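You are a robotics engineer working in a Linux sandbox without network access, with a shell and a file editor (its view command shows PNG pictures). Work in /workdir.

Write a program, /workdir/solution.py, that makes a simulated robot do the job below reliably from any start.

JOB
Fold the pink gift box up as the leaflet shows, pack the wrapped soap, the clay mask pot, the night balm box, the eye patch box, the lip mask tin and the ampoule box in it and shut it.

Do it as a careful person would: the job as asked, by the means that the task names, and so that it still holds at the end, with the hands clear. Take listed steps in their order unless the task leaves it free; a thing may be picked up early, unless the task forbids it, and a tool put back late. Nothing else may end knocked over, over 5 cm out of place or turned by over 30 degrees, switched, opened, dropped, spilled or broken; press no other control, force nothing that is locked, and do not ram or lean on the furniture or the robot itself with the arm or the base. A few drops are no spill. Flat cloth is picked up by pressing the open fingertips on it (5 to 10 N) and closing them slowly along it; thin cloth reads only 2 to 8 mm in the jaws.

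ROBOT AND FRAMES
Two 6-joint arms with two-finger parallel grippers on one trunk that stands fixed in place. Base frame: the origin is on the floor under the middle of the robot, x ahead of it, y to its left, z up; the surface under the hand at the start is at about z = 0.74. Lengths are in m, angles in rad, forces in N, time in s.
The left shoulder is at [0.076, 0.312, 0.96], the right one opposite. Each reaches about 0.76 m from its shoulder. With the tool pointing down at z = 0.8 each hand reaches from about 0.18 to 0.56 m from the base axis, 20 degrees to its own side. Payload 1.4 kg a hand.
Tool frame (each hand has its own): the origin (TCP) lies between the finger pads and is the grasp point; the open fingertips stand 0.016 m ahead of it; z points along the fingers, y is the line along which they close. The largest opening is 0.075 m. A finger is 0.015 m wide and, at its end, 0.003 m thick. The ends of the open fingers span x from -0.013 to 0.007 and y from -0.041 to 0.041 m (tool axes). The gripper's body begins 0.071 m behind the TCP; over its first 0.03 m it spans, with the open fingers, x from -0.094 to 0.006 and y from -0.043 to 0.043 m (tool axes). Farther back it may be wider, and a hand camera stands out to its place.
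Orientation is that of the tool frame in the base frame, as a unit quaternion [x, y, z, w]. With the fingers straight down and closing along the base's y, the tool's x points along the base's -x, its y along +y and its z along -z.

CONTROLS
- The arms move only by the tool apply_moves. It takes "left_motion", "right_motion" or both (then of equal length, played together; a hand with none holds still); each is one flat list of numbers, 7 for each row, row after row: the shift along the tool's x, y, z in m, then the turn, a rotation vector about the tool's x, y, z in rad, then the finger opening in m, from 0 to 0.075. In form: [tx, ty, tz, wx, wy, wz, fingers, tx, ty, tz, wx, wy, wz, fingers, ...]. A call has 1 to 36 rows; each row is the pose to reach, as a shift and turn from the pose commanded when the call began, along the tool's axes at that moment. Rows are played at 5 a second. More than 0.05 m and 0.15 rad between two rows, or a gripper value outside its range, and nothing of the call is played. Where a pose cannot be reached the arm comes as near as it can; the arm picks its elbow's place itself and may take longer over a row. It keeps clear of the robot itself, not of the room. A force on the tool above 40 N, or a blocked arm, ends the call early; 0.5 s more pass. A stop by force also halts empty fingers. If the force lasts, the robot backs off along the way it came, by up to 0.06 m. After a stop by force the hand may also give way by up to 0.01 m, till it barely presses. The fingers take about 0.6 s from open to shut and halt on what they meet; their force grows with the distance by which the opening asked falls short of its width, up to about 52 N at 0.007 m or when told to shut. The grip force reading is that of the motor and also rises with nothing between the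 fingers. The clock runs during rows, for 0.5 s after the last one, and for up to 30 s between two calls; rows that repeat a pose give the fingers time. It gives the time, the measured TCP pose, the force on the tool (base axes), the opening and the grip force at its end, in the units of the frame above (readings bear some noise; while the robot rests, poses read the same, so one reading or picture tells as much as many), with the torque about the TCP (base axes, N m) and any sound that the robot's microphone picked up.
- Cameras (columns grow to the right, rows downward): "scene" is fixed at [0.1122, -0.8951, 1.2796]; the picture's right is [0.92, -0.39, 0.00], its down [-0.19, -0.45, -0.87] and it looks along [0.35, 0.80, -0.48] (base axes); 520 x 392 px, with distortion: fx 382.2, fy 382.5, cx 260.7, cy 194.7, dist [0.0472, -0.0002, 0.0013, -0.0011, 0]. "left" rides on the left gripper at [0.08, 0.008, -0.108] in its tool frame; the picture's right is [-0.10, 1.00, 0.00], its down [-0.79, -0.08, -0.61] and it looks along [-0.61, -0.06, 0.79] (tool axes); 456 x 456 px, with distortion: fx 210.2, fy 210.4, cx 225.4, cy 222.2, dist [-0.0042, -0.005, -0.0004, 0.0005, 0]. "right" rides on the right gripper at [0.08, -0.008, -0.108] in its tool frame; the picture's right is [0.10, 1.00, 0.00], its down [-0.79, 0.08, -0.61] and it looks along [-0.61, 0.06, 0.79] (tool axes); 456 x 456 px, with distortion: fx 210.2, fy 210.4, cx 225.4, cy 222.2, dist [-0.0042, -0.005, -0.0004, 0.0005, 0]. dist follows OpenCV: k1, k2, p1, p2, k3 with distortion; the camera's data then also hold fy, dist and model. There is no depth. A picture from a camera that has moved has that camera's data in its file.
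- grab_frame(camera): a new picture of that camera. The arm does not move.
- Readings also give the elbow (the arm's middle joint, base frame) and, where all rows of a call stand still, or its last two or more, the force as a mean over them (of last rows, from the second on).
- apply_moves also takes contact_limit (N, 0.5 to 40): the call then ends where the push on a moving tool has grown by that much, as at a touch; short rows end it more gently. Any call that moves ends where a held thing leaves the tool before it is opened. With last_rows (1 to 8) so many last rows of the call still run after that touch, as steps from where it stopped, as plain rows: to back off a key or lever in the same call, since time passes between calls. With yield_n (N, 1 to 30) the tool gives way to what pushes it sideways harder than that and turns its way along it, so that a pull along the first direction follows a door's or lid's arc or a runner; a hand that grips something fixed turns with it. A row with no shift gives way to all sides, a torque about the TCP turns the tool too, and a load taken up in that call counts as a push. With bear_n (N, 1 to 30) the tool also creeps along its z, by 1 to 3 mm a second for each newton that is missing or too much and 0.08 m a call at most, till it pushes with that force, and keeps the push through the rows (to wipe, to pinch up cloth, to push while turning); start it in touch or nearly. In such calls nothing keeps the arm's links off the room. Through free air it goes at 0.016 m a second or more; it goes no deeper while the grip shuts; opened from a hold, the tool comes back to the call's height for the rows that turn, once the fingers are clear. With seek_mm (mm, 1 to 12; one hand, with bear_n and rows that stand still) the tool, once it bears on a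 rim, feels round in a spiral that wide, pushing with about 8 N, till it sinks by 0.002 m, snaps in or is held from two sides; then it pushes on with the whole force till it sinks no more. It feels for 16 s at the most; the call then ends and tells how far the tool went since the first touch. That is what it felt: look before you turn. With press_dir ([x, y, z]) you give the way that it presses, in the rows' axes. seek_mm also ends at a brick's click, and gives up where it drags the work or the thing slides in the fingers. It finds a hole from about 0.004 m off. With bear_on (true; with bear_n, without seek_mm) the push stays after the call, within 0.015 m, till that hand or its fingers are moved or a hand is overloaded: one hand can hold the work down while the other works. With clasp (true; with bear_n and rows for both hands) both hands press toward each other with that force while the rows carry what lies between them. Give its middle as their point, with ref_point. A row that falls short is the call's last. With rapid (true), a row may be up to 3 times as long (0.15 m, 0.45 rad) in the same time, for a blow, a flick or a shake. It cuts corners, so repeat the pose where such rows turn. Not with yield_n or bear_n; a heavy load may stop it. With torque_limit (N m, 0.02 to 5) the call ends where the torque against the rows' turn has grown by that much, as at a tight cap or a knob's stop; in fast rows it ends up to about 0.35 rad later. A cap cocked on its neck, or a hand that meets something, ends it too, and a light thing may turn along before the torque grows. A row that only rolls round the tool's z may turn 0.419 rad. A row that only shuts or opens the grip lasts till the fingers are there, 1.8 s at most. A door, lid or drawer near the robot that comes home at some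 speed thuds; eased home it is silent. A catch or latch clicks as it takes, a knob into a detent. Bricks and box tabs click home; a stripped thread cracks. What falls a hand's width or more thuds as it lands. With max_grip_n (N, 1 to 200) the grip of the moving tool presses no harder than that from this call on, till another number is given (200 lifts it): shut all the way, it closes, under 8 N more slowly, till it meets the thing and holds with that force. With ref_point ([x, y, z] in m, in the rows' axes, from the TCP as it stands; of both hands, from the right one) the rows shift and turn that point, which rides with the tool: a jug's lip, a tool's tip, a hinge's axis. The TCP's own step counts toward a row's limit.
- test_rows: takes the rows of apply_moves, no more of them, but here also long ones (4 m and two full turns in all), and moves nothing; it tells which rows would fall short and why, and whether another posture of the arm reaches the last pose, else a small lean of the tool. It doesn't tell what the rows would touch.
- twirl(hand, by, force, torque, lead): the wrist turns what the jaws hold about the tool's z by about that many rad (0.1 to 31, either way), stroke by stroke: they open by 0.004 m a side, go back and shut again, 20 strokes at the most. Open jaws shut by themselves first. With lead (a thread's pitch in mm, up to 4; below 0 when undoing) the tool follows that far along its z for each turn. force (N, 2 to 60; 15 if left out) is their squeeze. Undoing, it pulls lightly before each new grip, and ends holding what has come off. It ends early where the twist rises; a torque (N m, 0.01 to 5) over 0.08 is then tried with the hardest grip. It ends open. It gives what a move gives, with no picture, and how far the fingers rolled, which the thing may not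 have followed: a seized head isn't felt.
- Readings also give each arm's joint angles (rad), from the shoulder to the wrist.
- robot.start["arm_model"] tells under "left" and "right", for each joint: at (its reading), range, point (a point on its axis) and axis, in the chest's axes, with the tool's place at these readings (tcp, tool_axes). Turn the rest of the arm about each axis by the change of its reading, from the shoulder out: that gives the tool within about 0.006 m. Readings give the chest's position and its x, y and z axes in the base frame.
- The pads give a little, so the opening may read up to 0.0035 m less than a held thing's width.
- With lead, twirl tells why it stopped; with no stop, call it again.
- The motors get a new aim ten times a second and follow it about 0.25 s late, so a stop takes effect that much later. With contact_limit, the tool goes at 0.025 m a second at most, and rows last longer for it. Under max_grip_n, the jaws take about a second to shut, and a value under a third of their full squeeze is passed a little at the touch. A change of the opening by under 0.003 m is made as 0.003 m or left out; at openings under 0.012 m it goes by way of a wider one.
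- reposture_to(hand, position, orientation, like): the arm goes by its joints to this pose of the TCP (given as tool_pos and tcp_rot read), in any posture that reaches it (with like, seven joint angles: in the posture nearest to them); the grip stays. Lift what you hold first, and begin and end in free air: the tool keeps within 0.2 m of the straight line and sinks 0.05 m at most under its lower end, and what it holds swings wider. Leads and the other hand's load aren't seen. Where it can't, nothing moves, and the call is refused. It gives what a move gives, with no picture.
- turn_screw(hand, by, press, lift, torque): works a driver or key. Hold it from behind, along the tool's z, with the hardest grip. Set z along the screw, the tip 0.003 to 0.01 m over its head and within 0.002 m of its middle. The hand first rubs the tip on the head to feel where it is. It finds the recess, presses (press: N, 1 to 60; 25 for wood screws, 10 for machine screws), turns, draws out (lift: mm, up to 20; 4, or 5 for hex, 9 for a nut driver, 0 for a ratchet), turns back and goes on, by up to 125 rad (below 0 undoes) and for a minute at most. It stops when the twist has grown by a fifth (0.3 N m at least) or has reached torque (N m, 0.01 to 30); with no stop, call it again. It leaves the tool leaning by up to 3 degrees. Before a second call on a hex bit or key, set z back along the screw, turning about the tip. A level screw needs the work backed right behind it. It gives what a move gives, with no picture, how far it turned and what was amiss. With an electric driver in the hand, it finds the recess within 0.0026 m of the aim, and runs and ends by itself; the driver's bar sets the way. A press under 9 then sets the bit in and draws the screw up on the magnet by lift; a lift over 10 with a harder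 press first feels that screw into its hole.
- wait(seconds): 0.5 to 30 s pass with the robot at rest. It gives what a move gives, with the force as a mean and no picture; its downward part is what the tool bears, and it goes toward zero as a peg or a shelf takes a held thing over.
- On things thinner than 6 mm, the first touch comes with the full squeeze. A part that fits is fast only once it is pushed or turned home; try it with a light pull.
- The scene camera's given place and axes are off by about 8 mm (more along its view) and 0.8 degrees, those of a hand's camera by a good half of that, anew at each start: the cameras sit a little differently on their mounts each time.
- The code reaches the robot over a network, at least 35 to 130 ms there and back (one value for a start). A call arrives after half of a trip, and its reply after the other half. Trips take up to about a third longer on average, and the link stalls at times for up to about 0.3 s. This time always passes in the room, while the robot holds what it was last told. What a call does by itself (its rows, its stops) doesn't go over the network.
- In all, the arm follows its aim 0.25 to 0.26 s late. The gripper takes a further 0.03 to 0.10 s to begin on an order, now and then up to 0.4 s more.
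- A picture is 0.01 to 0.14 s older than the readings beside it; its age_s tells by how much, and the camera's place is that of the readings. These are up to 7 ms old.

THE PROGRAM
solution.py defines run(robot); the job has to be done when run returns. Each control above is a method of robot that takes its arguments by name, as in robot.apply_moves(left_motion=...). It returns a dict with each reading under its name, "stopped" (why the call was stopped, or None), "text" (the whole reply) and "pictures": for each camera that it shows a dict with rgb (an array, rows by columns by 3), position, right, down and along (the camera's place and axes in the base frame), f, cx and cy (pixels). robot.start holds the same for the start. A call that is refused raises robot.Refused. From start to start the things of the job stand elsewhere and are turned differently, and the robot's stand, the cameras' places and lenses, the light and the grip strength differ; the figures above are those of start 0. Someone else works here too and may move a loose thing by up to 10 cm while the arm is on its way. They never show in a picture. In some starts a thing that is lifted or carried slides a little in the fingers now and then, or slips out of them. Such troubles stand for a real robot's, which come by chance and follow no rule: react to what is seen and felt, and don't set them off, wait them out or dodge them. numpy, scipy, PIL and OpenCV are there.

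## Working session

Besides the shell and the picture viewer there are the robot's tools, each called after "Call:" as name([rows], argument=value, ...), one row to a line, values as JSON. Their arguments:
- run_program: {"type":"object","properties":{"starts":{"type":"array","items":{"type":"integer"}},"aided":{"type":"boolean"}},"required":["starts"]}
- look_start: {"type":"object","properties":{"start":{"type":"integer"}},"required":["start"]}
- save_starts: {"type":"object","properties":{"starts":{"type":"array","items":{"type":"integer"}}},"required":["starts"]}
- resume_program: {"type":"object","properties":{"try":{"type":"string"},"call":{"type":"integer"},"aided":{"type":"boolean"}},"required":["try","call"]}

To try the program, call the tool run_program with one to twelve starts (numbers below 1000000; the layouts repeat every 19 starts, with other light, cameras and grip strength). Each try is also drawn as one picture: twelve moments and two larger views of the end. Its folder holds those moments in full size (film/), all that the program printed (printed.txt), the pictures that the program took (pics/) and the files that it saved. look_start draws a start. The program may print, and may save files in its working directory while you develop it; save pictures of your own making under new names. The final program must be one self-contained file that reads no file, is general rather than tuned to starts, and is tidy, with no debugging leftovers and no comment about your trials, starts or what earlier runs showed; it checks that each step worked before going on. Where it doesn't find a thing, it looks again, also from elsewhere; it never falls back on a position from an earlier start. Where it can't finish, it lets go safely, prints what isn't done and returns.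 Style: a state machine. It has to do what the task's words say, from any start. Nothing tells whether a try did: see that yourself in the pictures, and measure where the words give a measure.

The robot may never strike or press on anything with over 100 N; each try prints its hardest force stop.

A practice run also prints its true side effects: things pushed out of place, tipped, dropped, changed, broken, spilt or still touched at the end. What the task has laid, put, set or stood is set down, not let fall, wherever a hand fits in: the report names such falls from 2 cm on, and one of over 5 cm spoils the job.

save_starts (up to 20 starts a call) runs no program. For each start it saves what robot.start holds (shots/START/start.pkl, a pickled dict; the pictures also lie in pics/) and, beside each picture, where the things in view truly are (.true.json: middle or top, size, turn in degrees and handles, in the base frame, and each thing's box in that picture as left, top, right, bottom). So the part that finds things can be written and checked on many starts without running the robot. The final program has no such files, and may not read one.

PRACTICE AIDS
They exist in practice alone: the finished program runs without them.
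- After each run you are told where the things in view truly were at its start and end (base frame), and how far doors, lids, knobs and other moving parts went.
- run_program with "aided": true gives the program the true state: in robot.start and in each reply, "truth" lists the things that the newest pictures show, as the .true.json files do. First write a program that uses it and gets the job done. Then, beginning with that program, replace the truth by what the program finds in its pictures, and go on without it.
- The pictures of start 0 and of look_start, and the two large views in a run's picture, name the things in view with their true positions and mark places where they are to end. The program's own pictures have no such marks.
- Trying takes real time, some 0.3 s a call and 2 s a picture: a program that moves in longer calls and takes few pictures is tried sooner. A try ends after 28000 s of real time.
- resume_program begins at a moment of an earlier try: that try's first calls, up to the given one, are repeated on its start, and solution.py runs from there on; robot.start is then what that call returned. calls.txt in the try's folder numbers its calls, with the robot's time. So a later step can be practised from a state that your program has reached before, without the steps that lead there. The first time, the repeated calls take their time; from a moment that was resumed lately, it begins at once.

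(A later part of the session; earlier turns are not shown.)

```bash
cd /workdir; cat dev/p5_arm.py dev/p5_room.py
```

```text
# ---------------------------------------------------------------- the arms

STIFFNESS = np.array([180.0, 330.0, 160.0, 20.0, 10.0, 10.0])      # of the joints, N m per rad
FLEX = 0.00012                          # m per N that the links give, unseen by the motors
ELBOW_RANGE = (0.6, 2.78)
SLAB = 0.185                            # low down, the hands keep ahead of the robot's base plate
BULK = np.array([[0.08, 0.0, -0.108], [-0.04, 0.05, -0.085], [-0.04, -0.05, -0.085],
                 [-0.04, 0.0, -0.17]])  # camera, ends of the fingers' rail and wrist
RADII = np.array([0.054, 0.054, 0.056, 0.035, 0.035, 0.022, 0.022, 0.04, 0.044])    # of its balls


def arms_apart(first, second):
    """The least gap between one arm's balls at some poses and the other's at some others.
    Axes before those of the poses are kept."""
    between = np.linalg.norm(first[..., :, None, :, None, :] - second[..., None, :, None, :, :],
                             axis=-1)
    return (between - RADII - RADII[:, None]).min((-4, -3, -2, -1))


def touches(poses, width, points, margin):
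    """Whether a hand at any of some poses comes that near to any of some points."""
    poses = np.reshape(poses, (-1, 4, 4))
    x, y, z = np.moveaxis((points - poses[:, None, :3, 3]) @ poses[:, :3, :3], -1, 0)
    back, aside = TIP[2] - z, np.abs(y) - width / 2
    finger = ((back > -margin) & (x < 0.007 + margin) & (x > -0.004 - 0.9 * back - 1.3 * margin)
              & (x > -0.06 - margin) & (aside > -margin)
              & (aside < np.interp(back, [0, 0.03, 0.066], [0.003, 0.006, 0.021]) + margin))
    body = (back > 0.08 - margin) & (np.abs(x) < 0.095 + margin) & (np.abs(y) < 0.055 + margin)
    return bool((finger | body).any())


class Trouble(Exception):
    """A step can't be done as it was planned."""


class Halt(Trouble):
    """The robot didn't play a move to its end."""


class Slip(Halt):
    """What the fingers held has left them."""


class Arm:
    """Moves one hand along true tool poses."""

    def __init__(self, rig, hand):
        self.rig, self.hand = rig, hand
        self.kin = Kinematics(rig.robot.start, hand)
        self.aim = self.kin.home            # commanded pose, as the motors see it
        self.width = OPEN                   # commanded opening
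        self.goal = self.kin.home           # true pose that was last asked for
        self.trim = np.zeros(3)             # makes up for the joints' friction and sag
        self.mounts = []                    # fits of how the camera sits on the hand

    def get(self, name):
        return self.rig.reading[f"{self.hand}_{name}"]

    def joints(self):
        return np.array(self.get("joint angles"))[Kinematics.JOINTS]

    def read_pose(self):
        return pose(Rotation.from_quat(self.get("tcp_rot")).as_matrix(), self.get("tool_pos"))

    def error(self, q):
        """Twist from the pose that the motors tell to the true one."""
        return self.rig.estimate.arm_error(self.hand, self.kin.jacobian(q))

    def tool(self):
        T = self.read_pose()
        return twisted(T, self.error(self.joints()), T[:3, 3])

    def view(self, picture):
        """A picture of this hand's camera, placed as well as the fingers in it tell."""
        tool, width = self.read_pose(), self.get("gripper_width")
        if len(self.mounts) < 8:
            twist, share = fit_mount(picture, tool, width)
            if share > 0.7:
                self.mounts.append(twist)
        view = View(picture, self.hand)
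        seat = inverse(tool) @ view.pose
        if self.mounts:
            seat = twisted(seat, np.median(self.mounts, 0), seat[:3, 3])
        view.pose = view.given = tool @ seat
        view.pivot, view.gain = tool[:3, 3], Estimate.arm_gain(self.kin.jacobian(self.joints()))
        hide_gripper(view, tool, width)
        return view

    def reaches(self, poses, spare=0.0):
        """Whether the arm can take a pose, or each of an array of them, with room to spare."""
        poses = np.asarray(poses)
        q, (low, high) = self.kin.solve(poses), self.kin.range.T
        bulk = poses[..., :3, :3] @ BULK.T + poses[..., :3, 3:]
        clear = (bulk[..., 0, :] > SLAB + spare) | (bulk[..., 2, :] > TABLE + 0.16)
        return ((np.minimum(q - low, high - q).min(-1) > 0.08 + 5 * spare) & clear.all(-1)
                & (q[..., 2] > ELBOW_RANGE[0] + 16 * spare) & (q[..., 2] < ELBOW_RANGE[1] - 6 * spare)
                & (bulk[..., 2, :].min(-1) > TABLE + 0.035))

    def effort(self, poses):
        """How far the joints have to go to each pose."""
        return np.abs((self.kin.solve(poses) - self.joints()) * [2, 2, 2, 1, 1, 0.5]).sum(-1)

    def pressing(self, T, point, force):
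        """The pose to ask for so that the tool stands at T while a force acts on it at a point."""
        q = self.kin.solve(T)
        give = self.kin.jacobian(q).T @ np.r_[force, np.cross(point - T[:3, 3], force)] / STIFFNESS
        return self.kin.forward(q - give) @ inverse(self.kin.forward(q)) @ T

    def touch(self, T, force=7.0):
        """Come down to about a pose, till the fingers stand on what is there."""
        self.move(shifted(T, 0.011 * UP), hold=1)
        self.settle()
        free = self.get("force")[2]
        for depth in np.arange(-0.001, 0.012, 0.002):
            self.move(shifted(T, -depth * UP), step=0.006)
            if self.get("force")[2] - free > force:
                break

    def bear(self, T, point, force):
        """Come down to about a pose, and press with that force on a point under the fingers."""
        self.touch(T, 5.0)
        sunk = (self.tool()[2, 3] - T[2, 3]) * UP
        self.move(self.pressing(shifted(T, sunk), point + sunk, force * UP), step=0.005, hold=1)
        for _ in range(3):
            if self.keep(None, force):
                break
            self.move(hold=1)

    def keep(self, T, force):
        """While pressing down, trim the aim towards that force and towards the place of a pose.
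        It tells whether the force was right already."""
        softness = (self.kin.jacobian(self.joints())[2] ** 2 / STIFFNESS).sum() + FLEX
        missing = force + 2 - self.get("force")[2]          # the joints' friction reads as 2 N
        self.trim = self.trim - UP * np.clip(0.4 * missing * softness, -0.003, 0.003)
        if T is not None:
            miss = (T[:3, 3] - self.tool()[:3, 3]) * [1, 1, 0]
            self.trim = self.trim + np.clip(0.7 * miss, -0.008, 0.008)
        return abs(missing) < 4.5

    def move(self, *path, width=None, step=0.04, turn_step=0.13, hold=0, **options):
        """Go through poses, each given alone or with a finger opening."""
        self.width = self.width if width is None else width
        rows = []
        before, opening = self.aim, self.width
        for item in path or [self.goal]:
            self.goal, self.width = item if isinstance(item, tuple) else (item, self.width)
            error = self.error(self.kin.solve(self.goal))
            after = twisted(self.goal, np.r_[self.trim, 0, 0, 0] - error, self.goal[:3, 3])
            count = max(1, math.ceil(max(np.array(apart(before, after)) / [step, turn_step])))
            rows += [(blend(before, after, t), opening + t * (self.width - opening))
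                     for t in np.arange(1, count + 1) / count]
            before, opening = after, self.width
        rows += rows[-1:] * hold
        for first in range(0, len(rows), 36):
            self.play(rows[first:first + 36], options)

    def play(self, rows, options):
        back, flat = inverse(self.aim), []
        for T, width in rows:
            D = back @ T
            flat += [*D[:3, 3], *rot_log(D[:3, :3]), min(max(width, 0.0), OPEN)]
        self.rig.call("apply_moves", **{self.hand + "_motion": [float(x) for x in flat]}, **options)
        self.aim = rows[-1][0]
        stopped = self.rig.reading["stopped"]
        if stopped or "out of reach" in self.rig.reading["text"]:
            for arm in self.rig.arms.values() if stopped else [self]:
                arm.resume()
            kind = Slip if "left the tool" in (stopped or "") else Halt
            raise kind(f"the {self.hand} hand was stopped: {stopped or 'out of reach'}")

    def resume(self):
        """After a stop the command is where the hand has got to."""
        self.aim, self.goal, self.trim = self.read_pose(), self.tool(), np.zeros(3)

    def settle(self, within=0.0015):
        """In free air, take out what the tool is off its goal."""
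        for _ in range(2):
            miss = self.goal[:3, 3] - self.tool()[:3, 3]
            if np.linalg.norm(miss) > 0.02:
                goal = self.goal
                self.resume()
                self.move(goal, hold=1)
            elif np.linalg.norm(miss) > within:
                self.trim = self.trim + 0.8 * miss
                self.move(hold=1)

    def route(self, T, since=None):
        """The way to a pose by the joints, no lower than its lower end where that can be."""
        since = self.goal if since is None else since
        start, end = self.kin.solve([since, T])
        lowest, path = min(since[2, 3], T[2, 3]), []
        for t in np.linspace(0, 1, int(np.abs(end - start).max() / 0.11) + 2)[1:]:
            between = self.kin.forward(start + t * (end - start))
            raised = shifted(between, UP * max(0.0, lowest - between[2, 3]))
            path.append(raised if self.reaches(raised) else between)
        return path

    def travel(self, T, width=None):
        self.trim = np.zeros(3)
        self.move(*self.route(T), width=width, step=0.048, turn_step=0.145, hold=1)

    @property
    def berth(self):
        """Where the hand waits, over its own base."""
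        side = np.sign(self.kin.base[1])
        return tool_at([0.26, 0.38 * side, TABLE + 0.2], axes(-UP, [-1.0, 0.0, 0.0]))

    def lift_off(self):
        """Stop pressing down, without dragging what is under the fingers."""
        here = self.tool()
        self.trim = np.zeros(3)
        self.move(shifted(here, 0.003 * UP), shifted(here, 0.015 * UP), step=0.008)

    def rise(self, height, **options):
        """Go straight up, or up and in where the arm is too short, till the tip is that high."""
        way = max(TABLE + height - carry(self.goal, TIP)[2], 0.0) * UP
        inward = unit((self.kin.base - self.goal[:3, 3]) * [1, 1, 0])
        poses = [shifted(self.goal, way + k * inward) for k in np.arange(0, 0.1, 0.01)]
        if way.any():
            self.move(poses[int(np.argmax(self.reaches(poses)))], **options)

    @property
    def other(self):
        return self.rig.right if self is self.rig.left else self.rig.left

    def gap(self, poses):
        """How near the arm comes to the other one at some poses."""
        return arms_apart(self.kin.balls(poses), self.other.kin.balls([self.other.goal]))

    def back_out(self):
        """From wherever the hand is, open it a little and draw it back and up."""
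        self.resume()
        self.move(width=min(self.get("gripper_width") + 0.02, OPEN), hold=2, max_grip_n=200)
        inward = unit((self.kin.base - self.goal[:3, 3]) * [1, 1, 0])
        for way in (0.03 * UP - 0.02 * self.goal[:3, 2], 0.05 * UP):
            poses = [shifted(self.goal, way + k * inward) for k in (0.0, 0.015, 0.04, -0.03)]
            fit = [self.reaches(T) and self.gap([T]) > min(self.gap([self.goal]), 0.01)
                   for T in poses]
            if any(fit) and carry(self.goal, TIP)[2] < TABLE + 0.12:
                self.move(poses[int(np.argmax(fit))])


# ---------------------------------------------------------------- the table

CELL = 0.005
GRID = np.stack(np.meshgrid(np.arange(0.0, 1.0, CELL), np.arange(-1.0, 0.7, CELL), [TABLE],
                            indexing="ij"), -1)[:, :, 0]


def distances(mask):
    """For each cell of the table's map, how far it is from the nearest cell outside a mask."""
    return cv2.distanceTransform(mask.astype(np.uint8), cv2.DIST_L2, 5) * CELL


class Room:
    """A map of where the table bears the box, and of what is in its way."""

    def __init__(self, table, things):
        self.inside, self.clear = distances(table), distances(~things)

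    @staticmethod
    def least(field, T, points):
        """The least value of a map under some points, for each of some motions."""
        where = T[:, :2, :3] @ np.asarray(points).T + T[:, :2, 3:] - GRID[0, 0, :2, None]
        i, j = np.clip((where / CELL).round().astype(int), 0,
                       np.array(field.shape)[:, None] - 1).swapaxes(0, 1)
        return field[i, j].min(1)

    def bears(self, T, points, spare):
        return self.least(self.inside, T, points) > spare if len(points) else True

    def passable(self, model, now, shifts):
        """Which shifts of x, y and yaw keep the box on the table and clear of other things."""
        corners = model.corners()
        outline = np.vstack([corners, (corners + np.roll(corners, 1, 0)) / 2])
        good = np.ones(len(shifts), bool)
        for field, points, least in ((self.inside, [[0, 0, 0], [0, -0.12, 0]], 0.05),
                                     (self.clear, outline, 0.02)):
            least = min(least, self.least(field, places(*now)[None], points)[0])
            for t in (1.0, 0.66, 0.33):
                good[good] = self.least(field, places(*(now + t * shifts[good]).T), points) >= least
        return good
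```

```bash
cd /workdir; cat dev/p6_rig.py dev/p4_know.py
```

```text
# ---------------------------------------------------------------- looking and making room

SPOTS = (("lid", -0.2), ("floor", -0.04), ("floor", 0.04), ("front", 0.1), ("inner", 0.165))
TIPS = ((0, 0), (18, 0), (36, 0), (-25, 0), (0, 36), (0, -36), (28, 28), (28, -28))
GAZE = np.array([0.024, 0.0, 0.156])    # middle of what a hand's camera sees best, tool frame


def heading(degrees):
    return np.array([math.cos(math.radians(degrees)), math.sin(math.radians(degrees)), 0.0])


def upright(degrees, tip_forward=0.0, tip_aside=0.0):
    """Fingers down with the camera side towards a heading, or tipped away from the camera,
    or to its side."""
    return axes(-UP, heading(degrees)) @ rot_exp(np.radians([tip_aside, -tip_forward, 0.0]))


def places(x, y, yaw):
    """Motions on the table, as an array of poses."""
    x, y, yaw = np.broadcast_arrays(x, y, yaw)
    T = np.tile(np.eye(4), x.shape + (1, 1))
    T[..., 0, 0], T[..., 0, 1], T[..., 0, 3] = np.cos(yaw), -np.sin(yaw), x
    T[..., 1, 0], T[..., 1, 1], T[..., 1, 3] = np.sin(yaw), np.cos(yaw), y
    return T


class Way:
    """A way of doing a step: the arm, its farthest poses for the box at the origin, what speaks
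    against it, how far the elbow has to be bent at first, and whatever else the step needs."""

    def __init__(self, arm, poses, cost=0.0, elbow=0.0, **details):
        self.arm, self.poses, self.cost, self.elbow = arm, np.array(poses), cost, elbow
        self.__dict__.update(details)

    def reached(self, T, spare):
        """For each of some places of the box, whether the arm reaches all of the poses."""
        good = self.arm.kin.solve(T @ self.poses[0])[:, 2] > self.elbow + 8 * spare
        for target in self.poses:
            good[good] = self.arm.reaches(T[good] @ target, spare)
        return good

    def price(self, T):
        return self.cost + 0.3 * self.arm.effort(T @ self.poses[0])


class Rig:
    """The robot with its newest reading, and what it knows of the box and the table."""

    def __init__(self, robot):
        self.robot, self.reading = robot, dict(robot.start)
        self.estimate, self.room = Estimate(), None
        self.arms = {hand: Arm(self, hand) for hand in HANDS}
        self.left, self.right = self.arms.values()

    def call(self, name, **arguments):
        reply = getattr(self.robot, name)(**arguments)
        self.reading = self.reading | reply
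        return reply

    def picture(self, camera):
        return self.call("grab_frame", camera=camera)["pictures"][camera]

    @property
    def box(self):
        return self.estimate.box

    @property
    def place(self):
        """Motion from the box at the origin to where it stands."""
        return places(*self.estimate.mean[:3])

    @property
    def model(self):
        """The box as it is folded now, at the origin."""
        return self.box.moved(0, 0, 0)

    def view(self, camera):
        picture = self.picture(camera)
        return View(picture) if camera == "scene" else self.arms[camera].view(picture)

    def face(self, arm, point, avoid=None):
        """Bring a hand's camera over a point, or as near to that as it gets."""
        inward = unit((arm.kin.base - point) * [1, 1, 0])
        ways = [(degrees, tip, back) for degrees in range(0, 360, 15) for tip in (0, 15, 30)
                for back in (0, 0.05, 0.1, 0.15, -0.05)]
        poses = np.array([tool_at(point + back * inward, upright(degrees, tip), GAZE)
                          for degrees, tip, back in ways])
        cost = arm.effort(poses) + [0.02 * tip + 20 * abs(back) for _, tip, back in ways]
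        if avoid is not None:
            cost += 5 * np.maximum(poses[:, :3, 0] @ avoid[:3, 0], 0)
        self.reach(arm, poses[np.argmin(cost + 100 * ~arm.reaches(poses))])

    def look(self, arm, at=(0.0, 0.0), groups=()):
        """Look at the box from over a point of it, and from elsewhere if that doesn't do."""
        self.estimate.loosen(0.01, *CREASES)
        for attempt in range(3):
            self.face(arm, carry(self.box.frame(), [*at, 0.0]), arm.goal if attempt else None)
            views = [self.view(arm.hand), self.view("scene")]
            if attempt == 2:
                self.estimate.find(views[1])
            if self.estimate.update(views, groups):
                return
            self.estimate.disturb(0.02)
        raise Trouble("the box isn't seen as expected")

    def holds(self, spots=SPOTS, width=0.0, later=()):
        """The ways to press on the box with the fingertips, where it lies on the table, clear of
        its panels as they are now and as they will be folded later."""
        model, found = self.model, []
        rims, frames = np.vstack([model.folded(f).rims() for f in ({}, *later)]), model.frames()
        for (name, v), u in itertools.product(spots, (0.0, -0.06 + width / 3, 0.06 - width / 3)):
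            if carry(frames[name], [u, v, 0.0])[2] > TABLE + 0.006:
                continue
            point = np.array([u, v, TABLE + CARD])
            for degrees, tip in itertools.product(range(0, 360, 20), TIPS):
                if width and tip[1]:
                    continue
                T = tool_at(point, upright(degrees, *tip))
                if not touches([shifted(T, k * UP) for k in (0, 0.02, 0.04)], width, rims, 0.009):
                    found += [Way(arm, [T, shifted(T, 0.08 * UP)], 0.03 * math.hypot(*tip) + 10 * abs(u),
                                  point=point, width=width) for arm in self.arms.values()]
        return found

    def pair(self, ways, holds, T, spare):
        """The best way of doing a step and of holding the box meanwhile, for a place of it."""
        best, found = np.inf, None
        for way in ways:
            rest = [hold for hold in holds if hold.arm is not way.arm]
            if rest:
                gaps = arms_apart(way.arm.kin.balls(T @ way.poses), rest[0].arm.kin.balls(
                    T @ np.array([hold.poses for hold in rest])))
                cost = np.where(gaps > 0.012 + spare, 200 * np.maximum(0.05 - gaps, 0)
                                + [hold.cost for hold in rest], np.inf) + way.price(T)
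                if cost.min() < best:
                    best, found = cost.min(), (way, rest[int(np.argmin(cost))])
        return found

    def choose(self, ways, holds, footing, T, spare):
        """The first of some places of the box at which a step can be done, and how."""
        first = np.array([way.reached(T, spare) for way in ways]) & self.room.bears(T, footing, spare)
        for k in np.flatnonzero(first.any(0))[:40]:
            able = list(itertools.compress(ways, first[:, k]))
            if holds is None:
                return k, (min(able, key=lambda way: way.price(T[k])), None)
            near = np.zeros(len(holds), bool)
            for arm in {way.arm.other for way in able}:
                own = np.array([hold.arm is arm for hold in holds])
                near[own] = arm.reaches(T[k] @ np.array([hold.poses for hold in holds])[own],
                                        spare).all(1)
            found = self.pair(able, list(itertools.compress(holds, near)), T[k], spare)
            if found:
                return k, found
        return None, None

    def station(self, ways, holds=None, footing=()):
        """See to it that the box stands where one of some ways of doing a step is in reach,
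        together with one of some ways of holding it, and with the points of footing over the
        table. It gives the best way and hold, or None for both if there is no such place."""
        shifts = np.array(np.meshgrid(np.arange(-0.21, 0.22, 0.015), np.arange(-0.3, 0.31, 0.03),
                                      np.radians(np.arange(-64, 65, 8)))).reshape(3, -1).T
        shifts = shifts[np.argsort(np.linalg.norm(shifts * [1, 1, 0.2], axis=1))]
        for _ in range(4 if ways else 0):
            for spare in (0.008, 0.0):
                found = self.choose(ways, holds, footing, self.place[None], spare)[1]
                if found:
                    return found
            now = self.estimate.mean[:3]
            goals = now + shifts[self.room.passable(self.model, now, shifts)]
            batches = itertools.product((0.018, 0.01), np.array_split(goals, len(goals) // 100 + 1))
            for spare, batch in batches:
                k, found = self.choose(ways, holds, footing, places(*batch.T), spare)
                if found:
                    self.slide(batch[k])
                    break
            else:
                break
        return None, None

    def clear_for(self, arm, poses):
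        """Take the other hand out of the way of one that is to go to some poses."""
        if arm.gap(arm.route(poses[0]) + list(poses)) < 0.03:
            arm.other.rise(0.1)
            if arm.other.gap(arm.other.route(arm.other.berth)) < 0:
                arm.travel(arm.berth)
            arm.other.travel(arm.other.berth)

    def reach(self, arm, T, width=OPEN):
        """Bring a hand to a pose over the box."""
        arm.rise(0.1)
        self.clear_for(arm, [T])
        arm.travel(T, width)

    def join(self, arm, T, width):
        """Bring a hand to a pose over the box, round the other one, which holds the box."""
        arm.rise(0.1)
        enough = min(0.015, arm.gap([T]) - 0.002, arm.gap([arm.goal]) - 0.002)
        away = unit((arm.kin.base - arm.other.kin.base) + (T - arm.other.goal)[:3, 3] * [3, 3, 0])
        shifts = [far * turn(UP, angle) @ away + up * UP for far in (0.06, 0.12, 0.18)
                  for up in (0.02, 0.08) for angle in (0.0, 0.8, -0.8)]
        detours = [[]] + [[shifted(T, way)] for way in shifts] + [
            [shifted(arm.goal, way), shifted(T, way)] for way in shifts] + [[arm.berth]]
        for stops in detours:
            legs = zip([*stops, T], [arm.goal, *stops])
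            if all(arm.reaches(end) and arm.gap(arm.route(end, since)) > enough
                   for end, since in legs):
                break
        for stop in (*stops, T):
            arm.travel(stop, width)

    def pin(self, hold, force=12.0):
        """Press the box on the table."""
        arm, (T, over) = hold.arm, self.place @ hold.poses
        self.reach(arm, over, hold.width)
        arm.bear(T, carry(self.place, hold.point), force)

    def unpin(self, hold):
        hold.arm.lift_off()
        hold.arm.move(shifted(hold.arm.goal, 0.065 * UP))

    def let_go(self):
        """After a mishap, bring both hands back to where they wait."""
        for _ in range(3):
            try:
                for arm in self.arms.values():
                    arm.back_out()
                for arm in sorted(self.arms.values(), key=lambda arm: -arm.gap(arm.route(arm.berth))):
                    arm.travel(arm.berth, OPEN)
                return
            except Halt:
                continue

    def slide(self, goal):
        """Move the box with two fingertips pressed on its floor."""
        now = self.estimate.mean[:3].copy()
        count = int(np.linalg.norm((goal - now) * [1, 1, 0.2]) / 0.012) + 2
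        path = places(*np.linspace(now, goal, count).T)
        holds = [hold for hold in self.holds([("floor", 0.0)], OPEN)
                 if hold.reached(path, 0.0).all()]
        if not holds:
            raise Trouble("the box's floor is out of reach")
        hold = min(holds, key=lambda hold: hold.price(path[0]) + 3 * (hold.arm is self.left))
        arm, point, T = hold.arm, hold.point, hold.poses[0]
        self.clear_for(arm, path[[0, count // 2, -1]] @ hold.poses[1])
        self.pin(hold, 10.0)
        drag = -5 * (goal - now) * [1, 1, 0] / max(np.linalg.norm((goal - now)[:2]), 0.01)
        for part in np.array_split(path, count // 8 + 1):
            arm.move(*[arm.pressing(P @ T, carry(P, point), 10 * UP + drag) for P in part])
            arm.keep(part[-1] @ T, 10)
        for _ in range(3):
            if apart(path[-1] @ T, arm.tool())[0] > 0.006:
                arm.move(hold=1)
                arm.keep(path[-1] @ T, 10)
        arm.lift_off()
        self.estimate.mean[:3] = goal
        self.estimate.disturb(0.01)
        self.look(arm)


# ---------------------------------------------------------------- what is known

SLOT = {name: k for k, name in enumerate(["x", "y", "yaw"] + CREASES)}
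OWN = len(SLOT)
ERRORS = {"left": slice(OWN, OWN + 9), "right": slice(OWN + 9, OWN + 18),
          "scene": slice(OWN + 18, OWN + 24)}
VIEW_DOUBT = np.repeat([0.0012, 0.005], 3)      # what is left of a camera's error in each picture


def choices(step=4.0, **ranges):
    """All the ways that creases may stand, from ranges in degrees."""
    found = [{}]
    for name, (low, high) in ranges.items():
        angles = np.radians(np.linspace(low, high, int((high - low) / step) + 2))
        found = [folds | {name.replace("_", " "): angle} for folds in found for angle in angles]
    return found


class Estimate:
    """The box's place and creases, each arm's errors (offsets of its joints and its base) and
    the error of the scene camera's pose, with their covariance."""

    def __init__(self):
        arm = np.diag(np.r_[np.radians([0.5, 0.4, 0.4, 3.0, 1.8, 1.8]), 0.004, 0.004, 0.004])
        arm[6, 3] = 0.25 * arm[3, 3]        # the wrist's offset is made up for at the base
        self.mean = np.zeros(OWN + 24)
        self.cov = block_diag(np.eye(3), 1e-5 * np.eye(OWN - 3), arm @ arm.T, arm @ arm.T,
                              np.diag(np.repeat([0.008, 0.014], 3) ** 2))

    @staticmethod
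    def box_of(state):
        return Box(*state[:3], dict(zip(CREASES, state[3:OWN])))

    @property
    def box(self):
        return self.box_of(self.mean)

    def angle(self, crease):
        return math.degrees(self.mean[SLOT[crease]])

    def doubt(self, name):
        return math.sqrt(self.cov[SLOT[name], SLOT[name]])

    def assume(self, name, value, doubt):
        k = SLOT[name]
        self.cov[k], self.cov[:, k] = 0, 0
        self.mean[k], self.cov[k, k] = value, doubt ** 2

    def loosen(self, doubt, *names):
        for name in names:
            self.cov[SLOT[name], SLOT[name]] += doubt ** 2

    def disturb(self, doubt):
        """The box may have moved by about that much."""
        self.loosen(doubt, "x", "y")
        self.loosen(5 * doubt, "yaw")

    def place(self, box, doubt):
        for name, value, scale in (("x", box.x, 1), ("y", box.y, 1), ("yaw", box.yaw, 5)):
            self.assume(name, value, scale * doubt)

    @staticmethod
    def arm_gain(J):
        """How an arm's errors move its tool."""
        return np.c_[J, np.eye(6)[:, :3]]

    def arm_error(self, hand, J):
        return self.arm_gain(J) @ self.mean[ERRORS[hand]]

    def search(self, views, box, reach, groups=()):
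        """Slide and turn the box, and try the creases' choices, till it covers the pink best."""
        def cover(box):
            return sum(view.cover(box) for view in views)
        for step in np.geomspace(max(reach / 2, 0.004), 0.002, 4):
            for group in groups if step > 0.003 else ():
                box = max((box.folded(folds) for folds in group), key=cover)
            best = cover(box)
            for _ in range(8):
                moves = [box.moved(box.x + dx, box.y + dy, box.yaw + 6 * da) for dx, dy, da
                         in step * np.vstack([np.eye(3), -np.eye(3)])]
                moves += [box.turned(side * 6 * step, [0, v, 0])
                          for side in (1, -1) for v in (0.12, -0.15)]
                scores = [cover(moved) for moved in moves]
                if max(scores) <= best:
                    break
                box, best = moves[int(np.argmax(scores))], max(scores)
        return box

    def refine(self, views, state, reaches, without=()):
        """Fit everything to the edges in the pictures, from a first guess. It gives the state
        with each view's own error, its information, and each view's matches."""
        size = len(self.mean)
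        prior = block_diag(np.linalg.inv(self.cov), *[np.diag(VIEW_DOUBT ** -2.0)] * len(views))
        centre = np.r_[self.mean, np.zeros(6 * len(views))]
        state = np.r_[state, centre[len(state):]]
        left_out = sum((CARRIES[name] for name in without), np.zeros(len(PANELS), int)) > 0
        gains = [np.zeros((6, len(state))) for _ in views]
        for k, (view, gain) in enumerate(zip(views, gains)):
            gain[:, ERRORS[view.camera]] = view.gain
            gain[:, size + 6 * k:size + 6 * k + 6] = np.eye(6)
        for reach in reaches:
            box, rows, misses, weights, edges = self.box_of(state), [], [], [], []
            for view, gain in zip(views, gains):
                view.correct(gain @ state)
                seen = Edges(view, box)
                miss, sure = seen.match(reach)
                own, camera = seen.slopes(box, CREASES)
                row = camera @ gain
                row[:, :OWN] = own
                rows.append(row)
                misses.append(miss)
                weights.append(0.5 * sure * ~left_out[seen.owner] * (~seen.line | (reach < 9)))
                edges.append(seen)
            step, information, weight = robust_step(
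                np.vstack(rows), np.concatenate(misses), np.concatenate(weights),
                prior, state - centre, reach)
            state = state + step
        for view, gain in zip(views, gains):
            view.correct(gain @ state)
        found = 2 * weight[np.concatenate([seen.outline for seen in edges])]
        return state, information, found

    def update(self, views, groups=()):
        """Take in new pictures; each group lists the ways that some creases may stand now.
        It tells whether the pictures bear the box out, and only then keeps what they show."""
        for view in views:
            view.correct(view.gain @ self.mean[ERRORS[view.camera]])
        box = self.search(views, self.box, 2 * self.doubt("x"), groups)
        loose = [name for group in groups for name in group[0]]
        for name in loose:
            self.assume(name, box.folds[name], 0.15)
        state = np.r_[box.x, box.y, box.yaw, self.mean[3:]]
        unsure = any(np.diag(self.cov)[ERRORS[view.camera]][3] > 4e-4 for view in views)
        state = self.refine(views, state, (24, 17, 12, 8, 5) if unsure else (10, 7, 5), loose)[0]
        for group in groups:
            box = self.box_of(state)
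            boxes = sorted((box.folded(folds) for folds in group),
                           key=lambda box: -sum(view.cover(box) for view in views))[:40]
            box = max(boxes, key=lambda box: sum(
                Edges(view, box).evidence() + view.cover(box) / 12 for view in views))
            for name in group[0]:
                state[SLOT[name]] = self.mean[SLOT[name]] = box.folds[name]
        state, information, found = self.refine(views, state, (5, 4, 3, 3))
        self.agreement = found.sum() / (len(found) + 10)
        if self.agreement < 0.4:
            return False
        size = len(self.mean)
        self.mean, self.cov = state[:size], np.linalg.inv(information)[:size, :size]
        return True

    def find(self, view):
        """Look for the box anywhere on the table, in the scene picture."""
        view.correct(self.mean[ERRORS["scene"]])
        x, y = np.meshgrid(np.arange(0.1, 0.85, 0.005), np.arange(-0.8, 0.5, 0.005))
        pink = view.read(view.pink, view.project(np.stack([x, y, np.full(x.shape, TABLE)], -1)))
        count, labels, stats, _ = cv2.connectedComponentsWithStats(
            cv2.erode((pink > 0.2).astype(np.uint8), np.ones((3, 3))))
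        if count < 2:
            return False
        blob = labels == 1 + np.argmax(stats[1:, cv2.CC_STAT_AREA])
        middle = self.box.moved(0, 0, 0).corners().mean(0)
        boxes = []
        for yaw in np.radians(np.arange(-180, 180, 15)):
            off = turn(UP, yaw) @ middle
            boxes.append(self.box.moved(x[blob].mean() - off[0], y[blob].mean() - off[1], yaw))
        boxes = sorted(boxes, key=view.cover)[-8:]
        self.place(max((self.search([view], box, 0.05) for box in boxes), key=view.cover), 0.02)
        return True
```

```bash
cd /workdir; cat dev/p7_fold.py dev/p8_wall.py
```

```text
# ---------------------------------------------------------------- folding

PAD = 0.003                             # thickness of a fingertip
PRESS = 19.0                            # N with which the claw stands on the card


class Crease:
    """A crease of a box: a point of it, and the directions round it."""

    def __init__(self, box, name, along=0.0):
        panel = PANELS[name]
        T = box.frames()[panel.parent]
        self.point, self.length = carry(T, panel.hinge + along * panel.axis), panel.length
        self.out, self.up, self.axis = T[:3, :3] @ panel.out, T[:3, 2], T[:3, :3] @ panel.axis

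    def way(self, degrees):
        """Direction of the panel when it is folded that far."""
        return self.out * math.cos(math.radians(degrees)) + self.up * math.sin(math.radians(degrees))

    def at(self, radius, degrees):
        return self.point + radius * self.way(degrees)

    def grip(self, degrees, side, pitch=0.0):
        """Tool axes for taking the panel by its faces, over its edge."""
        return axes(-self.way(degrees), side * self.axis) @ turn([0, 1, 0], math.radians(pitch))


class Claw:
    """The hand as a claw for a panel that lies flat: one fingertip stands on the card inside the
    crease, and the other takes the panel's edge by friction and brings it up as the hand rolls."""

    def __init__(self, crease, side, pitch):
        self.crease, self.side, self.pitch = crease, side, pitch
        self.inset = OPEN - crease.length - 0.009

    def sole(self, width, share):
        """A point between the inner fingertip (share 0) and the outer one (1), tool frame."""
        return np.array([0.0015 - 0.0055 * np.sign(self.pitch),
                         self.side * (width / 2 + PAD) * (1 - 2 * share), 0.016])

    def pose(self, roll, width=OPEN, share=0.0, place=None):
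        if place is None:
            place = self.crease.at(-self.inset - PAD, 0)
        return tool_at(place, self.crease.grip(90 + roll, self.side, self.pitch),
                       self.sole(width, share))

    def poses(self, roll):
        """The farthest poses of a stroke."""
        return [self.pose(0), shifted(self.pose(0), 0.07 * UP), self.pose(roll, 0.06)]

    def press(self, arm, rolls, share, opening=None, force=PRESS, **options):
        """Roll about the point that the hand stands on, wherever that has got to."""
        now = arm.get("gripper_width")
        place = carry(arm.tool(), self.sole(now, share))
        arm.move(*[arm.pressing(self.pose(roll, opening or now, share, place), place, force * UP)
                   for roll in rolls], turn_step=0.149, **options)
        arm.keep(None, force)

    def bite(self, arm, roll, flat):
        """Stand on the card and close on the edge. At a flat panel both fingertips have to be
        down, and the fingers then stall. It gives the roll at which they do, or None."""
        share, shut = 0.4 if flat else 0.0, self.inset + self.crease.length - 0.005
        self.press(arm, [roll], share)
        for _ in range(4):
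            before = arm.tool()[:3, 3]
            arm.move(width=shut, hold=2, max_grip_n=25)
            if not flat or arm.get("grip_force") > 8:
                return roll
            outward = (arm.tool()[:3, 3] - before) @ self.crease.out > 0.002
            roll += 1.4 if outward else -1.4
            arm.move(width=OPEN, hold=1)
            self.press(arm, [roll], share)
        return None

    def stroke(self, arm, roll, last, flat):
        arm.rig.reach(arm, shifted(self.pose(roll), 0.07 * UP))
        arm.touch(self.pose(roll))
        arm.trim = np.zeros(3)
        level = self.bite(arm, roll, flat)
        if level is not None:
            roll = level + 6
            self.press(arm, [roll], 0, width=self.crease.length - 0.002, max_grip_n=6)
            with contextlib.suppress(Slip):
                while roll < last and arm.get("gripper_width") > self.crease.length:
                    rolls = np.minimum(roll + np.array([6.5, 13]), last)
                    roll = rolls[-1]
                    self.press(arm, np.unique(rolls), 0)
        arm.width = arm.get("gripper_width")
        self.press(arm, [roll], 0.4 * (level is None), OPEN, 8, width=OPEN, max_grip_n=200)
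        arm.trim, place = np.zeros(3), carry(arm.tool(), self.sole(OPEN, 0))
        arm.move(self.pose(roll, place=place + 0.012 * UP), self.pose(0, place=place + 0.08 * UP),
                 step=0.02)
        return level


def over_fold(rest):
    """How far a crease has to be folded to stay at an angle when let go."""
    return rest / 0.53


def raised(rig, name):
    """The angle at which a panel's edge stands over its crease."""
    return rig.estimate.angle(name) + (rig.estimate.angle("top") if name == "inner" else 0)


def claw_up(rig, name, along, attempt):
    """Bring a flat panel's edge off the table by one stroke."""
    arm, crease = rig.right, Crease(rig.model, name, along)
    footing = [crease.at(-0.03, 0), crease.at(crease.length + 0.02, 0)]
    kinds = [(side, pitch) for pitch in np.roll([8, -8], attempt) for side in (1, -1)]

    def plan(box, side, pitch):
        between_ears = side * (0.025 + 0.001 * pitch) * (name == "inner")
        return Claw(Crease(box, name, along + between_ears), side, pitch)
    for least, elbow in ((42, 1.15), (34, 1.0), (26, 0.8)):
        way, _ = rig.station([Way(arm, plan(rig.model, *kind).poses(least), 10 * k, elbow, kind=kind)
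                              for k, kind in enumerate(kinds)], footing=footing)
        if way:
            break
    else:
        raise Trouble(f"there is no room to bring the {name} panel within reach")
    claw = plan(rig.box, *way.kind)
    last = max(r for r in range(least, 49) if r == least or arm.reaches(claw.poses(r)).all())
    inward = unit((arm.kin.base - claw.crease.point) * [1, 1, 0])
    level = -0.8 + 1.2 * inward @ claw.crease.out      # under load the arm tips the hand outward
    flat = raised(rig, name) < 5
    claw.stroke(arm, level if flat else level + 2.5, last, flat)


class Pinch:
    """The hand holds a panel by its faces, over its edge, and swings it about the crease."""
    LIFT = 0.005                        # the crease is held a little off the table

    def __init__(self, crease, angle, side, pitch):
        self.crease, self.angle, self.side, self.pitch = crease, angle, side, pitch
        self.first = float(np.clip(52 + angle, 55, max(angle, 90)))
        room = (crease.at(crease.length, angle)[2] - TABLE - 0.003) / crease.way(self.first)[2]
        self.depth = min(room - 0.006 * abs(math.sin(math.radians(pitch))), 0.02)

    def pose(self, angle, lift=0.0, aside=0.0):
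        """With the panel's edge between the fingers, at an angle of the panel."""
        R = self.crease.grip(max(angle, self.first), self.side, self.pitch)
        edge = self.crease.at(self.crease.length, angle) + lift * UP
        return tool_at(edge - self.depth * self.crease.way(max(angle, self.first))
                       + aside * R[:, 1] * self.side, R)

    def approach(self):
        """Over the edge and round it, with the outer finger just clear of it."""
        T = self.pose(self.angle, aside=0.008)
        ends = carry(T, [[x, y, TIP[2]] for x in (-0.004, 0.007) for y in (-0.025, 0.025)])
        T = shifted(T, UP * max(TABLE + 0.003 - ends[:, 2].min(), 0.0))
        return [shifted(T, 0.075 * UP), shifted(T, 0.015 * UP - 0.012 * T[:3, 2]), T]

    def poses(self, last):
        return self.approach() + [self.pose(a, self.LIFT) for a in np.linspace(self.first, last, 5)]

    def take(self, arm):
        over, near, T = self.approach()
        arm.rig.reach(arm, over, 0.044)
        arm.move(near, hold=1)
        arm.settle()
        arm.move(T, step=0.01)
        arm.move((self.pose(self.angle), 0.012), step=0.004)
        arm.move(width=0, hold=2, max_grip_n=12)

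    def swing(self, arm, last):
        """Fold the panel that far, let it come back to where it stays, and let go."""
        count = int((last - self.angle) / 8) + 2
        arm.move(*[self.pose(a, self.LIFT * min(k / 3, 1)) for k, a in
                   enumerate(np.linspace(self.angle, last, count))][1:], hold=2, max_grip_n=35)
        rest = max(0.53 * last + 3, self.first)
        arm.move(*[self.pose(a, 0.5 * self.LIFT) for a in np.linspace(last, rest, 8)[1:]])
        arm.move(width=0.04, hold=1, max_grip_n=200)
        arm.move(shifted(arm.goal, 0.04 * self.crease.way(rest)))


def swing_up(rig, name, along, target, least):
    """Pinch a panel whose edge is off the table and fold it to a target angle, or as near to that
    as the arm gets. It tells whether there was room for that."""
    arm = rig.right
    kinds = [(side, pitch) for pitch in (0, 15, -15, 28, -28) for side in (1, -1)]
    footing = [Crease(rig.model, name, along).at(-0.02, 0)]

    def plan(box, side, pitch):
        between_ears = side * (0.018 + 0.0005 * pitch) * (name == "inner")
        return Pinch(Crease(box, name, along + between_ears), raised(rig, name), side, pitch)
    for last in np.linspace(target, least, 3):
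        way, _ = rig.station([Way(arm, plan(rig.model, *kind).poses(last), 0.3 * abs(kind[1]),
                                  kind=kind) for kind in kinds], footing=footing)
        if way:
            pinch = plan(rig.box, *way.kind)
            pinch.take(arm)
            pinch.swing(arm, last)
            return True
    return False


class Scoop:
    """The pad of one open finger takes a panel's edge, which is off the table, and carries it round
    the crease; past the upright, the fingertip presses the panel down."""

    def __init__(self, crease, angle, last, side, lean, pitch):
        self.crease, self.side, self.axes = crease, side, crease.grip(90 - lean, side, pitch)
        self.first, self.last = angle, last
        self.depth = min(crease.at(crease.length, angle)[2] - TABLE - 0.004, 0.012)

    def tip_at(self, point):
        return tool_at(point, self.axes, [0.0015, -self.side * OPEN / 2, TIP[2]])

    def pose(self, angle, push=0.0):
        crease = self.crease
        depth = np.interp(angle, [self.first, max(70, self.first + 1)], [self.depth, 0.012])
        return self.tip_at(crease.at(crease.length, angle) - depth * crease.way(max(angle, 90))
                           - push * crease.out)

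    def approach(self):
        return [shifted(self.pose(self.first, -0.012), z * UP) for z in (0.075, 0.006, 0.0)]

    def path(self):
        angles = np.linspace(self.first, self.last, int((self.last - self.first) / 7) + 2)
        pushes = np.interp(angles, [30, 60, 120, 160], [0.014, 0.008, 0.006, 0.0])
        return list(map(self.pose, angles, pushes))

    def retreat(self):
        """Let the panel come back to where it stays."""
        return [*map(self.pose, np.linspace(self.last, 88, 9)[1:]), self.pose(88, -0.006),
                shifted(self.pose(88, -0.006), 0.05 * UP)]

    def poses(self):
        return self.approach()[::2] + self.path()[::-5] + self.retreat()[-1:]

    def stroke(self, arm):
        over, near, down = self.approach()
        arm.rig.join(arm, over, OPEN)
        arm.move(near, step=0.025, hold=1)
        arm.settle()
        arm.move(down, self.path()[0], step=0.01, hold=1)
        arm.move(*self.path(), hold=10)
        arm.move(*self.retreat())


def held_stroke(rig, what, plan, kinds, holds, force=16.0):
    """One hand holds the box down while the other makes a stroke. plan gives the stroke for a box
    and a kind; kinds tells what speaks against each."""
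    way, hold = rig.station([Way(arm, plan(rig.model, *kind).poses(), cost, kind=kind)
                             for kind, cost in kinds.items() for arm in rig.arms.values()],
                            holds, [[0, 0, 0]])
    if not way:
        raise Trouble(f"there is no room to reach the {what}")
    rig.pin(hold, force)
    plan(rig.box, *way.kind).stroke(way.arm)
    rig.unpin(hold)
    return way.arm


def kinds_of(leans, pitches):
    """Ways to hold a hand at a crease, the first lean and no pitch being the best."""
    return {(side, lean, pitch): 0.1 * (abs(lean - leans[0]) + abs(pitch))
            for side in (1, -1) for lean in leans for pitch in pitches}


def scoop_up(rig, name, last):
    held_stroke(rig, name + " side",
                lambda box, *kind: Scoop(Crease(box, name), raised(rig, name), last, *kind),
                kinds_of((15, 7), (0, 15, -15)),
                rig.holds(later=[{name: math.radians(a)} for a in (90, 125, last)]))


def fold_side(rig, name):
    for attempt in range(12):
        angle = raised(rig, name)
        if angle > 84:
            return
        try:
            if angle > 11:
                scoop_up(rig, name, P.get('last', 172))
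            else:
                claw_up(rig, name, 0.0, attempt)
        except Halt:
            rig.let_go()
        rig.estimate.disturb(0.01)
        rig.estimate.loosen(0.1 * (angle > 11), name + " front ear", name + " back ear")
        angles = np.radians(np.arange(0, 112 if angle > 11 else 50, 3))
        rig.look(rig.right, (0.03 * PANELS[name].out[0], 0), [[{name: a} for a in angles]])
    raise Trouble(f"the {name} side doesn't stay up")


def fold_flat(rig, name, goal, least, along=0.0, at=(0.0, 0.0)):
    """Fold a panel up from the table till it stays at about the goal angle."""
    target = over_fold(goal)
    for attempt in range(P.get('tries',16)):
        angle = raised(rig, name)
        if angle > least:
            return
        try:
            swung = angle > 14 and swing_up(rig, name, along, target, over_fold(least + 4))
            if not swung:
                claw_up(rig, name, along, attempt)
        except Halt:
            swung = True
            rig.let_go()
        rig.estimate.disturb(0.01)
        angles = np.radians(np.arange(0, 112 if swung else angle + 40, 3))
        rig.look(rig.right, at, [[{name: a} for a in angles]])
    raise Trouble(f"the {name} panel doesn't stay up")
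P={}


# ---------------------------------------------------------------- the ears and the front wall

class Fork:
    """The fingers straddle an ear from above, and the wrist rolls it round its crease."""

    def __init__(self, box, name, side, lean):
        wall = name.split()[0]
        self.first = math.degrees(box.folds[name])
        self.loose = Crease(box, name)
        self.held = Crease(box.folded({wall: math.radians(90 - lean)}), name)
        self.righting = -0.009 * (UP + Crease(box, wall).out)     # pulls the side upright
        self.side = side                # 1 with the camera towards the ear's tip

    def pose(self, degrees, crease=None):
        crease = crease or self.held
        down = -self.held.axis * np.sign(self.held.axis[2])
        return tool_at(crease.at(0.035 + 0.008 * self.side, degrees),
                       axes(down, self.side * self.held.way(degrees)))

    def approach(self):
        T = self.pose(self.first, self.loose)
        return [shifted(T, 0.07 * UP), T]

    def poses(self, last):
        return self.approach() + [self.pose(a) for a in np.linspace(self.first, last, 4)[1:]] + [
            shifted(self.pose(85), 0.07 * UP)]


def fold_ear(rig, name):
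    """One hand holds the box down while the other folds an ear in."""
    last = 148
    kinds = list(itertools.product((1, -1), (5, 12)))
    way, hold = rig.station([Way(arm, Fork(rig.model, name, *kind).poses(last), 0.2 * kind[1],
                                 kind=kind) for kind in kinds for arm in rig.arms.values()],
                            rig.holds(), [[0, 0, 0]])
    if not way:
        raise Trouble(f"there is no room to reach the {name}")
    arm, fork = way.arm, Fork(rig.box, name, *way.kind)
    over, down = fork.approach()
    rig.pin(hold)
    rig.join(arm, over, 0.04)
    arm.move(down, step=0.02, hold=1)
    arm.settle(0.003)
    arm.move((fork.pose(fork.first), 0.012), step=0.004)
    arm.move(*[fork.pose(a) for a in np.linspace(fork.first, last, 18)], width=0.004, hold=6)
    arm.move(*[fork.pose(a) for a in np.linspace(last, 85, 8)[1:]])
    arm.move(width=0, max_grip_n=5)
    arm.move(shifted(arm.goal, fork.righting), step=0.004, hold=1)
    arm.move(width=0.025, max_grip_n=200)
    arm.move(shifted(arm.goal, 0.07 * UP))
    rig.unpin(hold)
    rig.estimate.disturb(0.005)
    side = name.split()[0]
    rig.estimate.loosen(0.1, side)
    rig.look(arm, (0.04 * PANELS[side].out[0], 0.06 * PANELS[name].out[1]),
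             [[{name: a} for a in np.radians(np.arange(0, 120, 4))]])


def strip(wall, bend, radius):
    """A place on the inner wall, as (outward, up) from the front wall's crease, for an angle of
    the front wall and of the inner wall against it."""
    return (0.056 * heading(wall) + radius * heading(wall + bend))[:2]


class Lift:
    """The fingers pinch the standing inner wall and draw the front wall up by it."""

    def __init__(self, box, side, lean, pitch):
        self.crease = Crease(box, "front", side * (0.012 + 0.0005 * pitch))
        self.side, self.lean, self.pitch = side, lean, pitch
        self.wall = math.degrees(box.folds["front"])
        self.bend = math.degrees(box.folds["top"] + box.folds["inner"])

    def pose(self, wall, slant):
        out, up = strip(wall, slant - wall, 0.036)
        return tool_at(self.crease.point + out * self.crease.out + up * UP,
                       self.crease.grip(slant, self.side, self.pitch))

    def approach(self):
        T = self.pose(self.wall, min(self.wall + self.bend, 90 + self.lean))
        return [shifted(T, 0.06 * UP), T]

    def path(self):
        return list(map(self.pose, np.linspace(self.wall, 66, 10),
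                        np.linspace(min(self.wall + self.bend, 90 + self.lean), 90 + self.lean, 10)))

    def retreat(self):
        end = self.pose(38, 90 + self.lean)
        return [end, shifted(end, -0.045 * end[:3, 2])]

    def poses(self):
        return self.approach() + self.path()[::-5] + self.retreat()[1:]

    def stroke(self, arm):
        over, down = self.approach()
        arm.rig.join(arm, over, 0.04)
        arm.move(down, step=0.02, hold=1)
        arm.settle(0.003)
        arm.move(width=0, hold=2, max_grip_n=20)
        arm.move(*self.path(), hold=4)
        low, away = self.retreat()
        arm.move(low, step=0.012)
        arm.move(width=0.04, hold=1, max_grip_n=200)
        arm.move(away)


class Tuck:
    """The open hand leans over the front wall. The outer finger raises the wall and backs it,
    while the inner one folds the inner wall down over the ears."""

    def __init__(self, box, side, lean, pitch):
        self.crease = Crease(box, "front", side * (0.012 + 0.0005 * pitch))
        self.side, self.lean, self.pitch = side, lean, pitch
        self.first = math.degrees(box.folds["front"])

    def pose(self, outer, lean, width):
        """With the outer fingertip at a place, as (outward, up) from the crease."""
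        point = self.crease.point + outer[0] * self.crease.out + outer[1] * UP
        return tool_at(point, self.crease.grip(90 - lean, self.side, self.pitch),
                       [0.0015, -self.side * width / 2, TIP[2]]), width

    def approach(self):
        out, up = strip(self.first, 0, 0)
        return [self.pose((out + 0.016, max(up - 0.018, 0.011) + z), self.lean, OPEN)
                for z in (0.09, 0.0)]

    def raising(self, off):
        return [self.pose(0.043 * heading(wall) + [off, 0, 0], self.lean, OPEN)
                for wall in np.linspace(self.first, 90, 7)]

    def tucking(self, bend, off):
        inner = strip(90, bend, 0.032)
        outer = np.array([0.0, np.interp(bend, [60, 90, 120, 150], [0.043, 0.036, 0.03, 0.024])])
        lean = math.degrees(math.atan2(inner[1] - outer[1], outer[0] - inner[0]))
        return self.pose(outer + [off, 0], np.clip(lean, 0, self.lean),
                         float(np.linalg.norm(inner - outer)))

    def poses(self):
        return [T for T, _ in self.approach() + self.raising(0)[::6]
                + [self.tucking(bend, 0) for bend in (110, 165)]] + [
                    shifted(self.tucking(165, 0)[0], 0.06 * UP)]
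```

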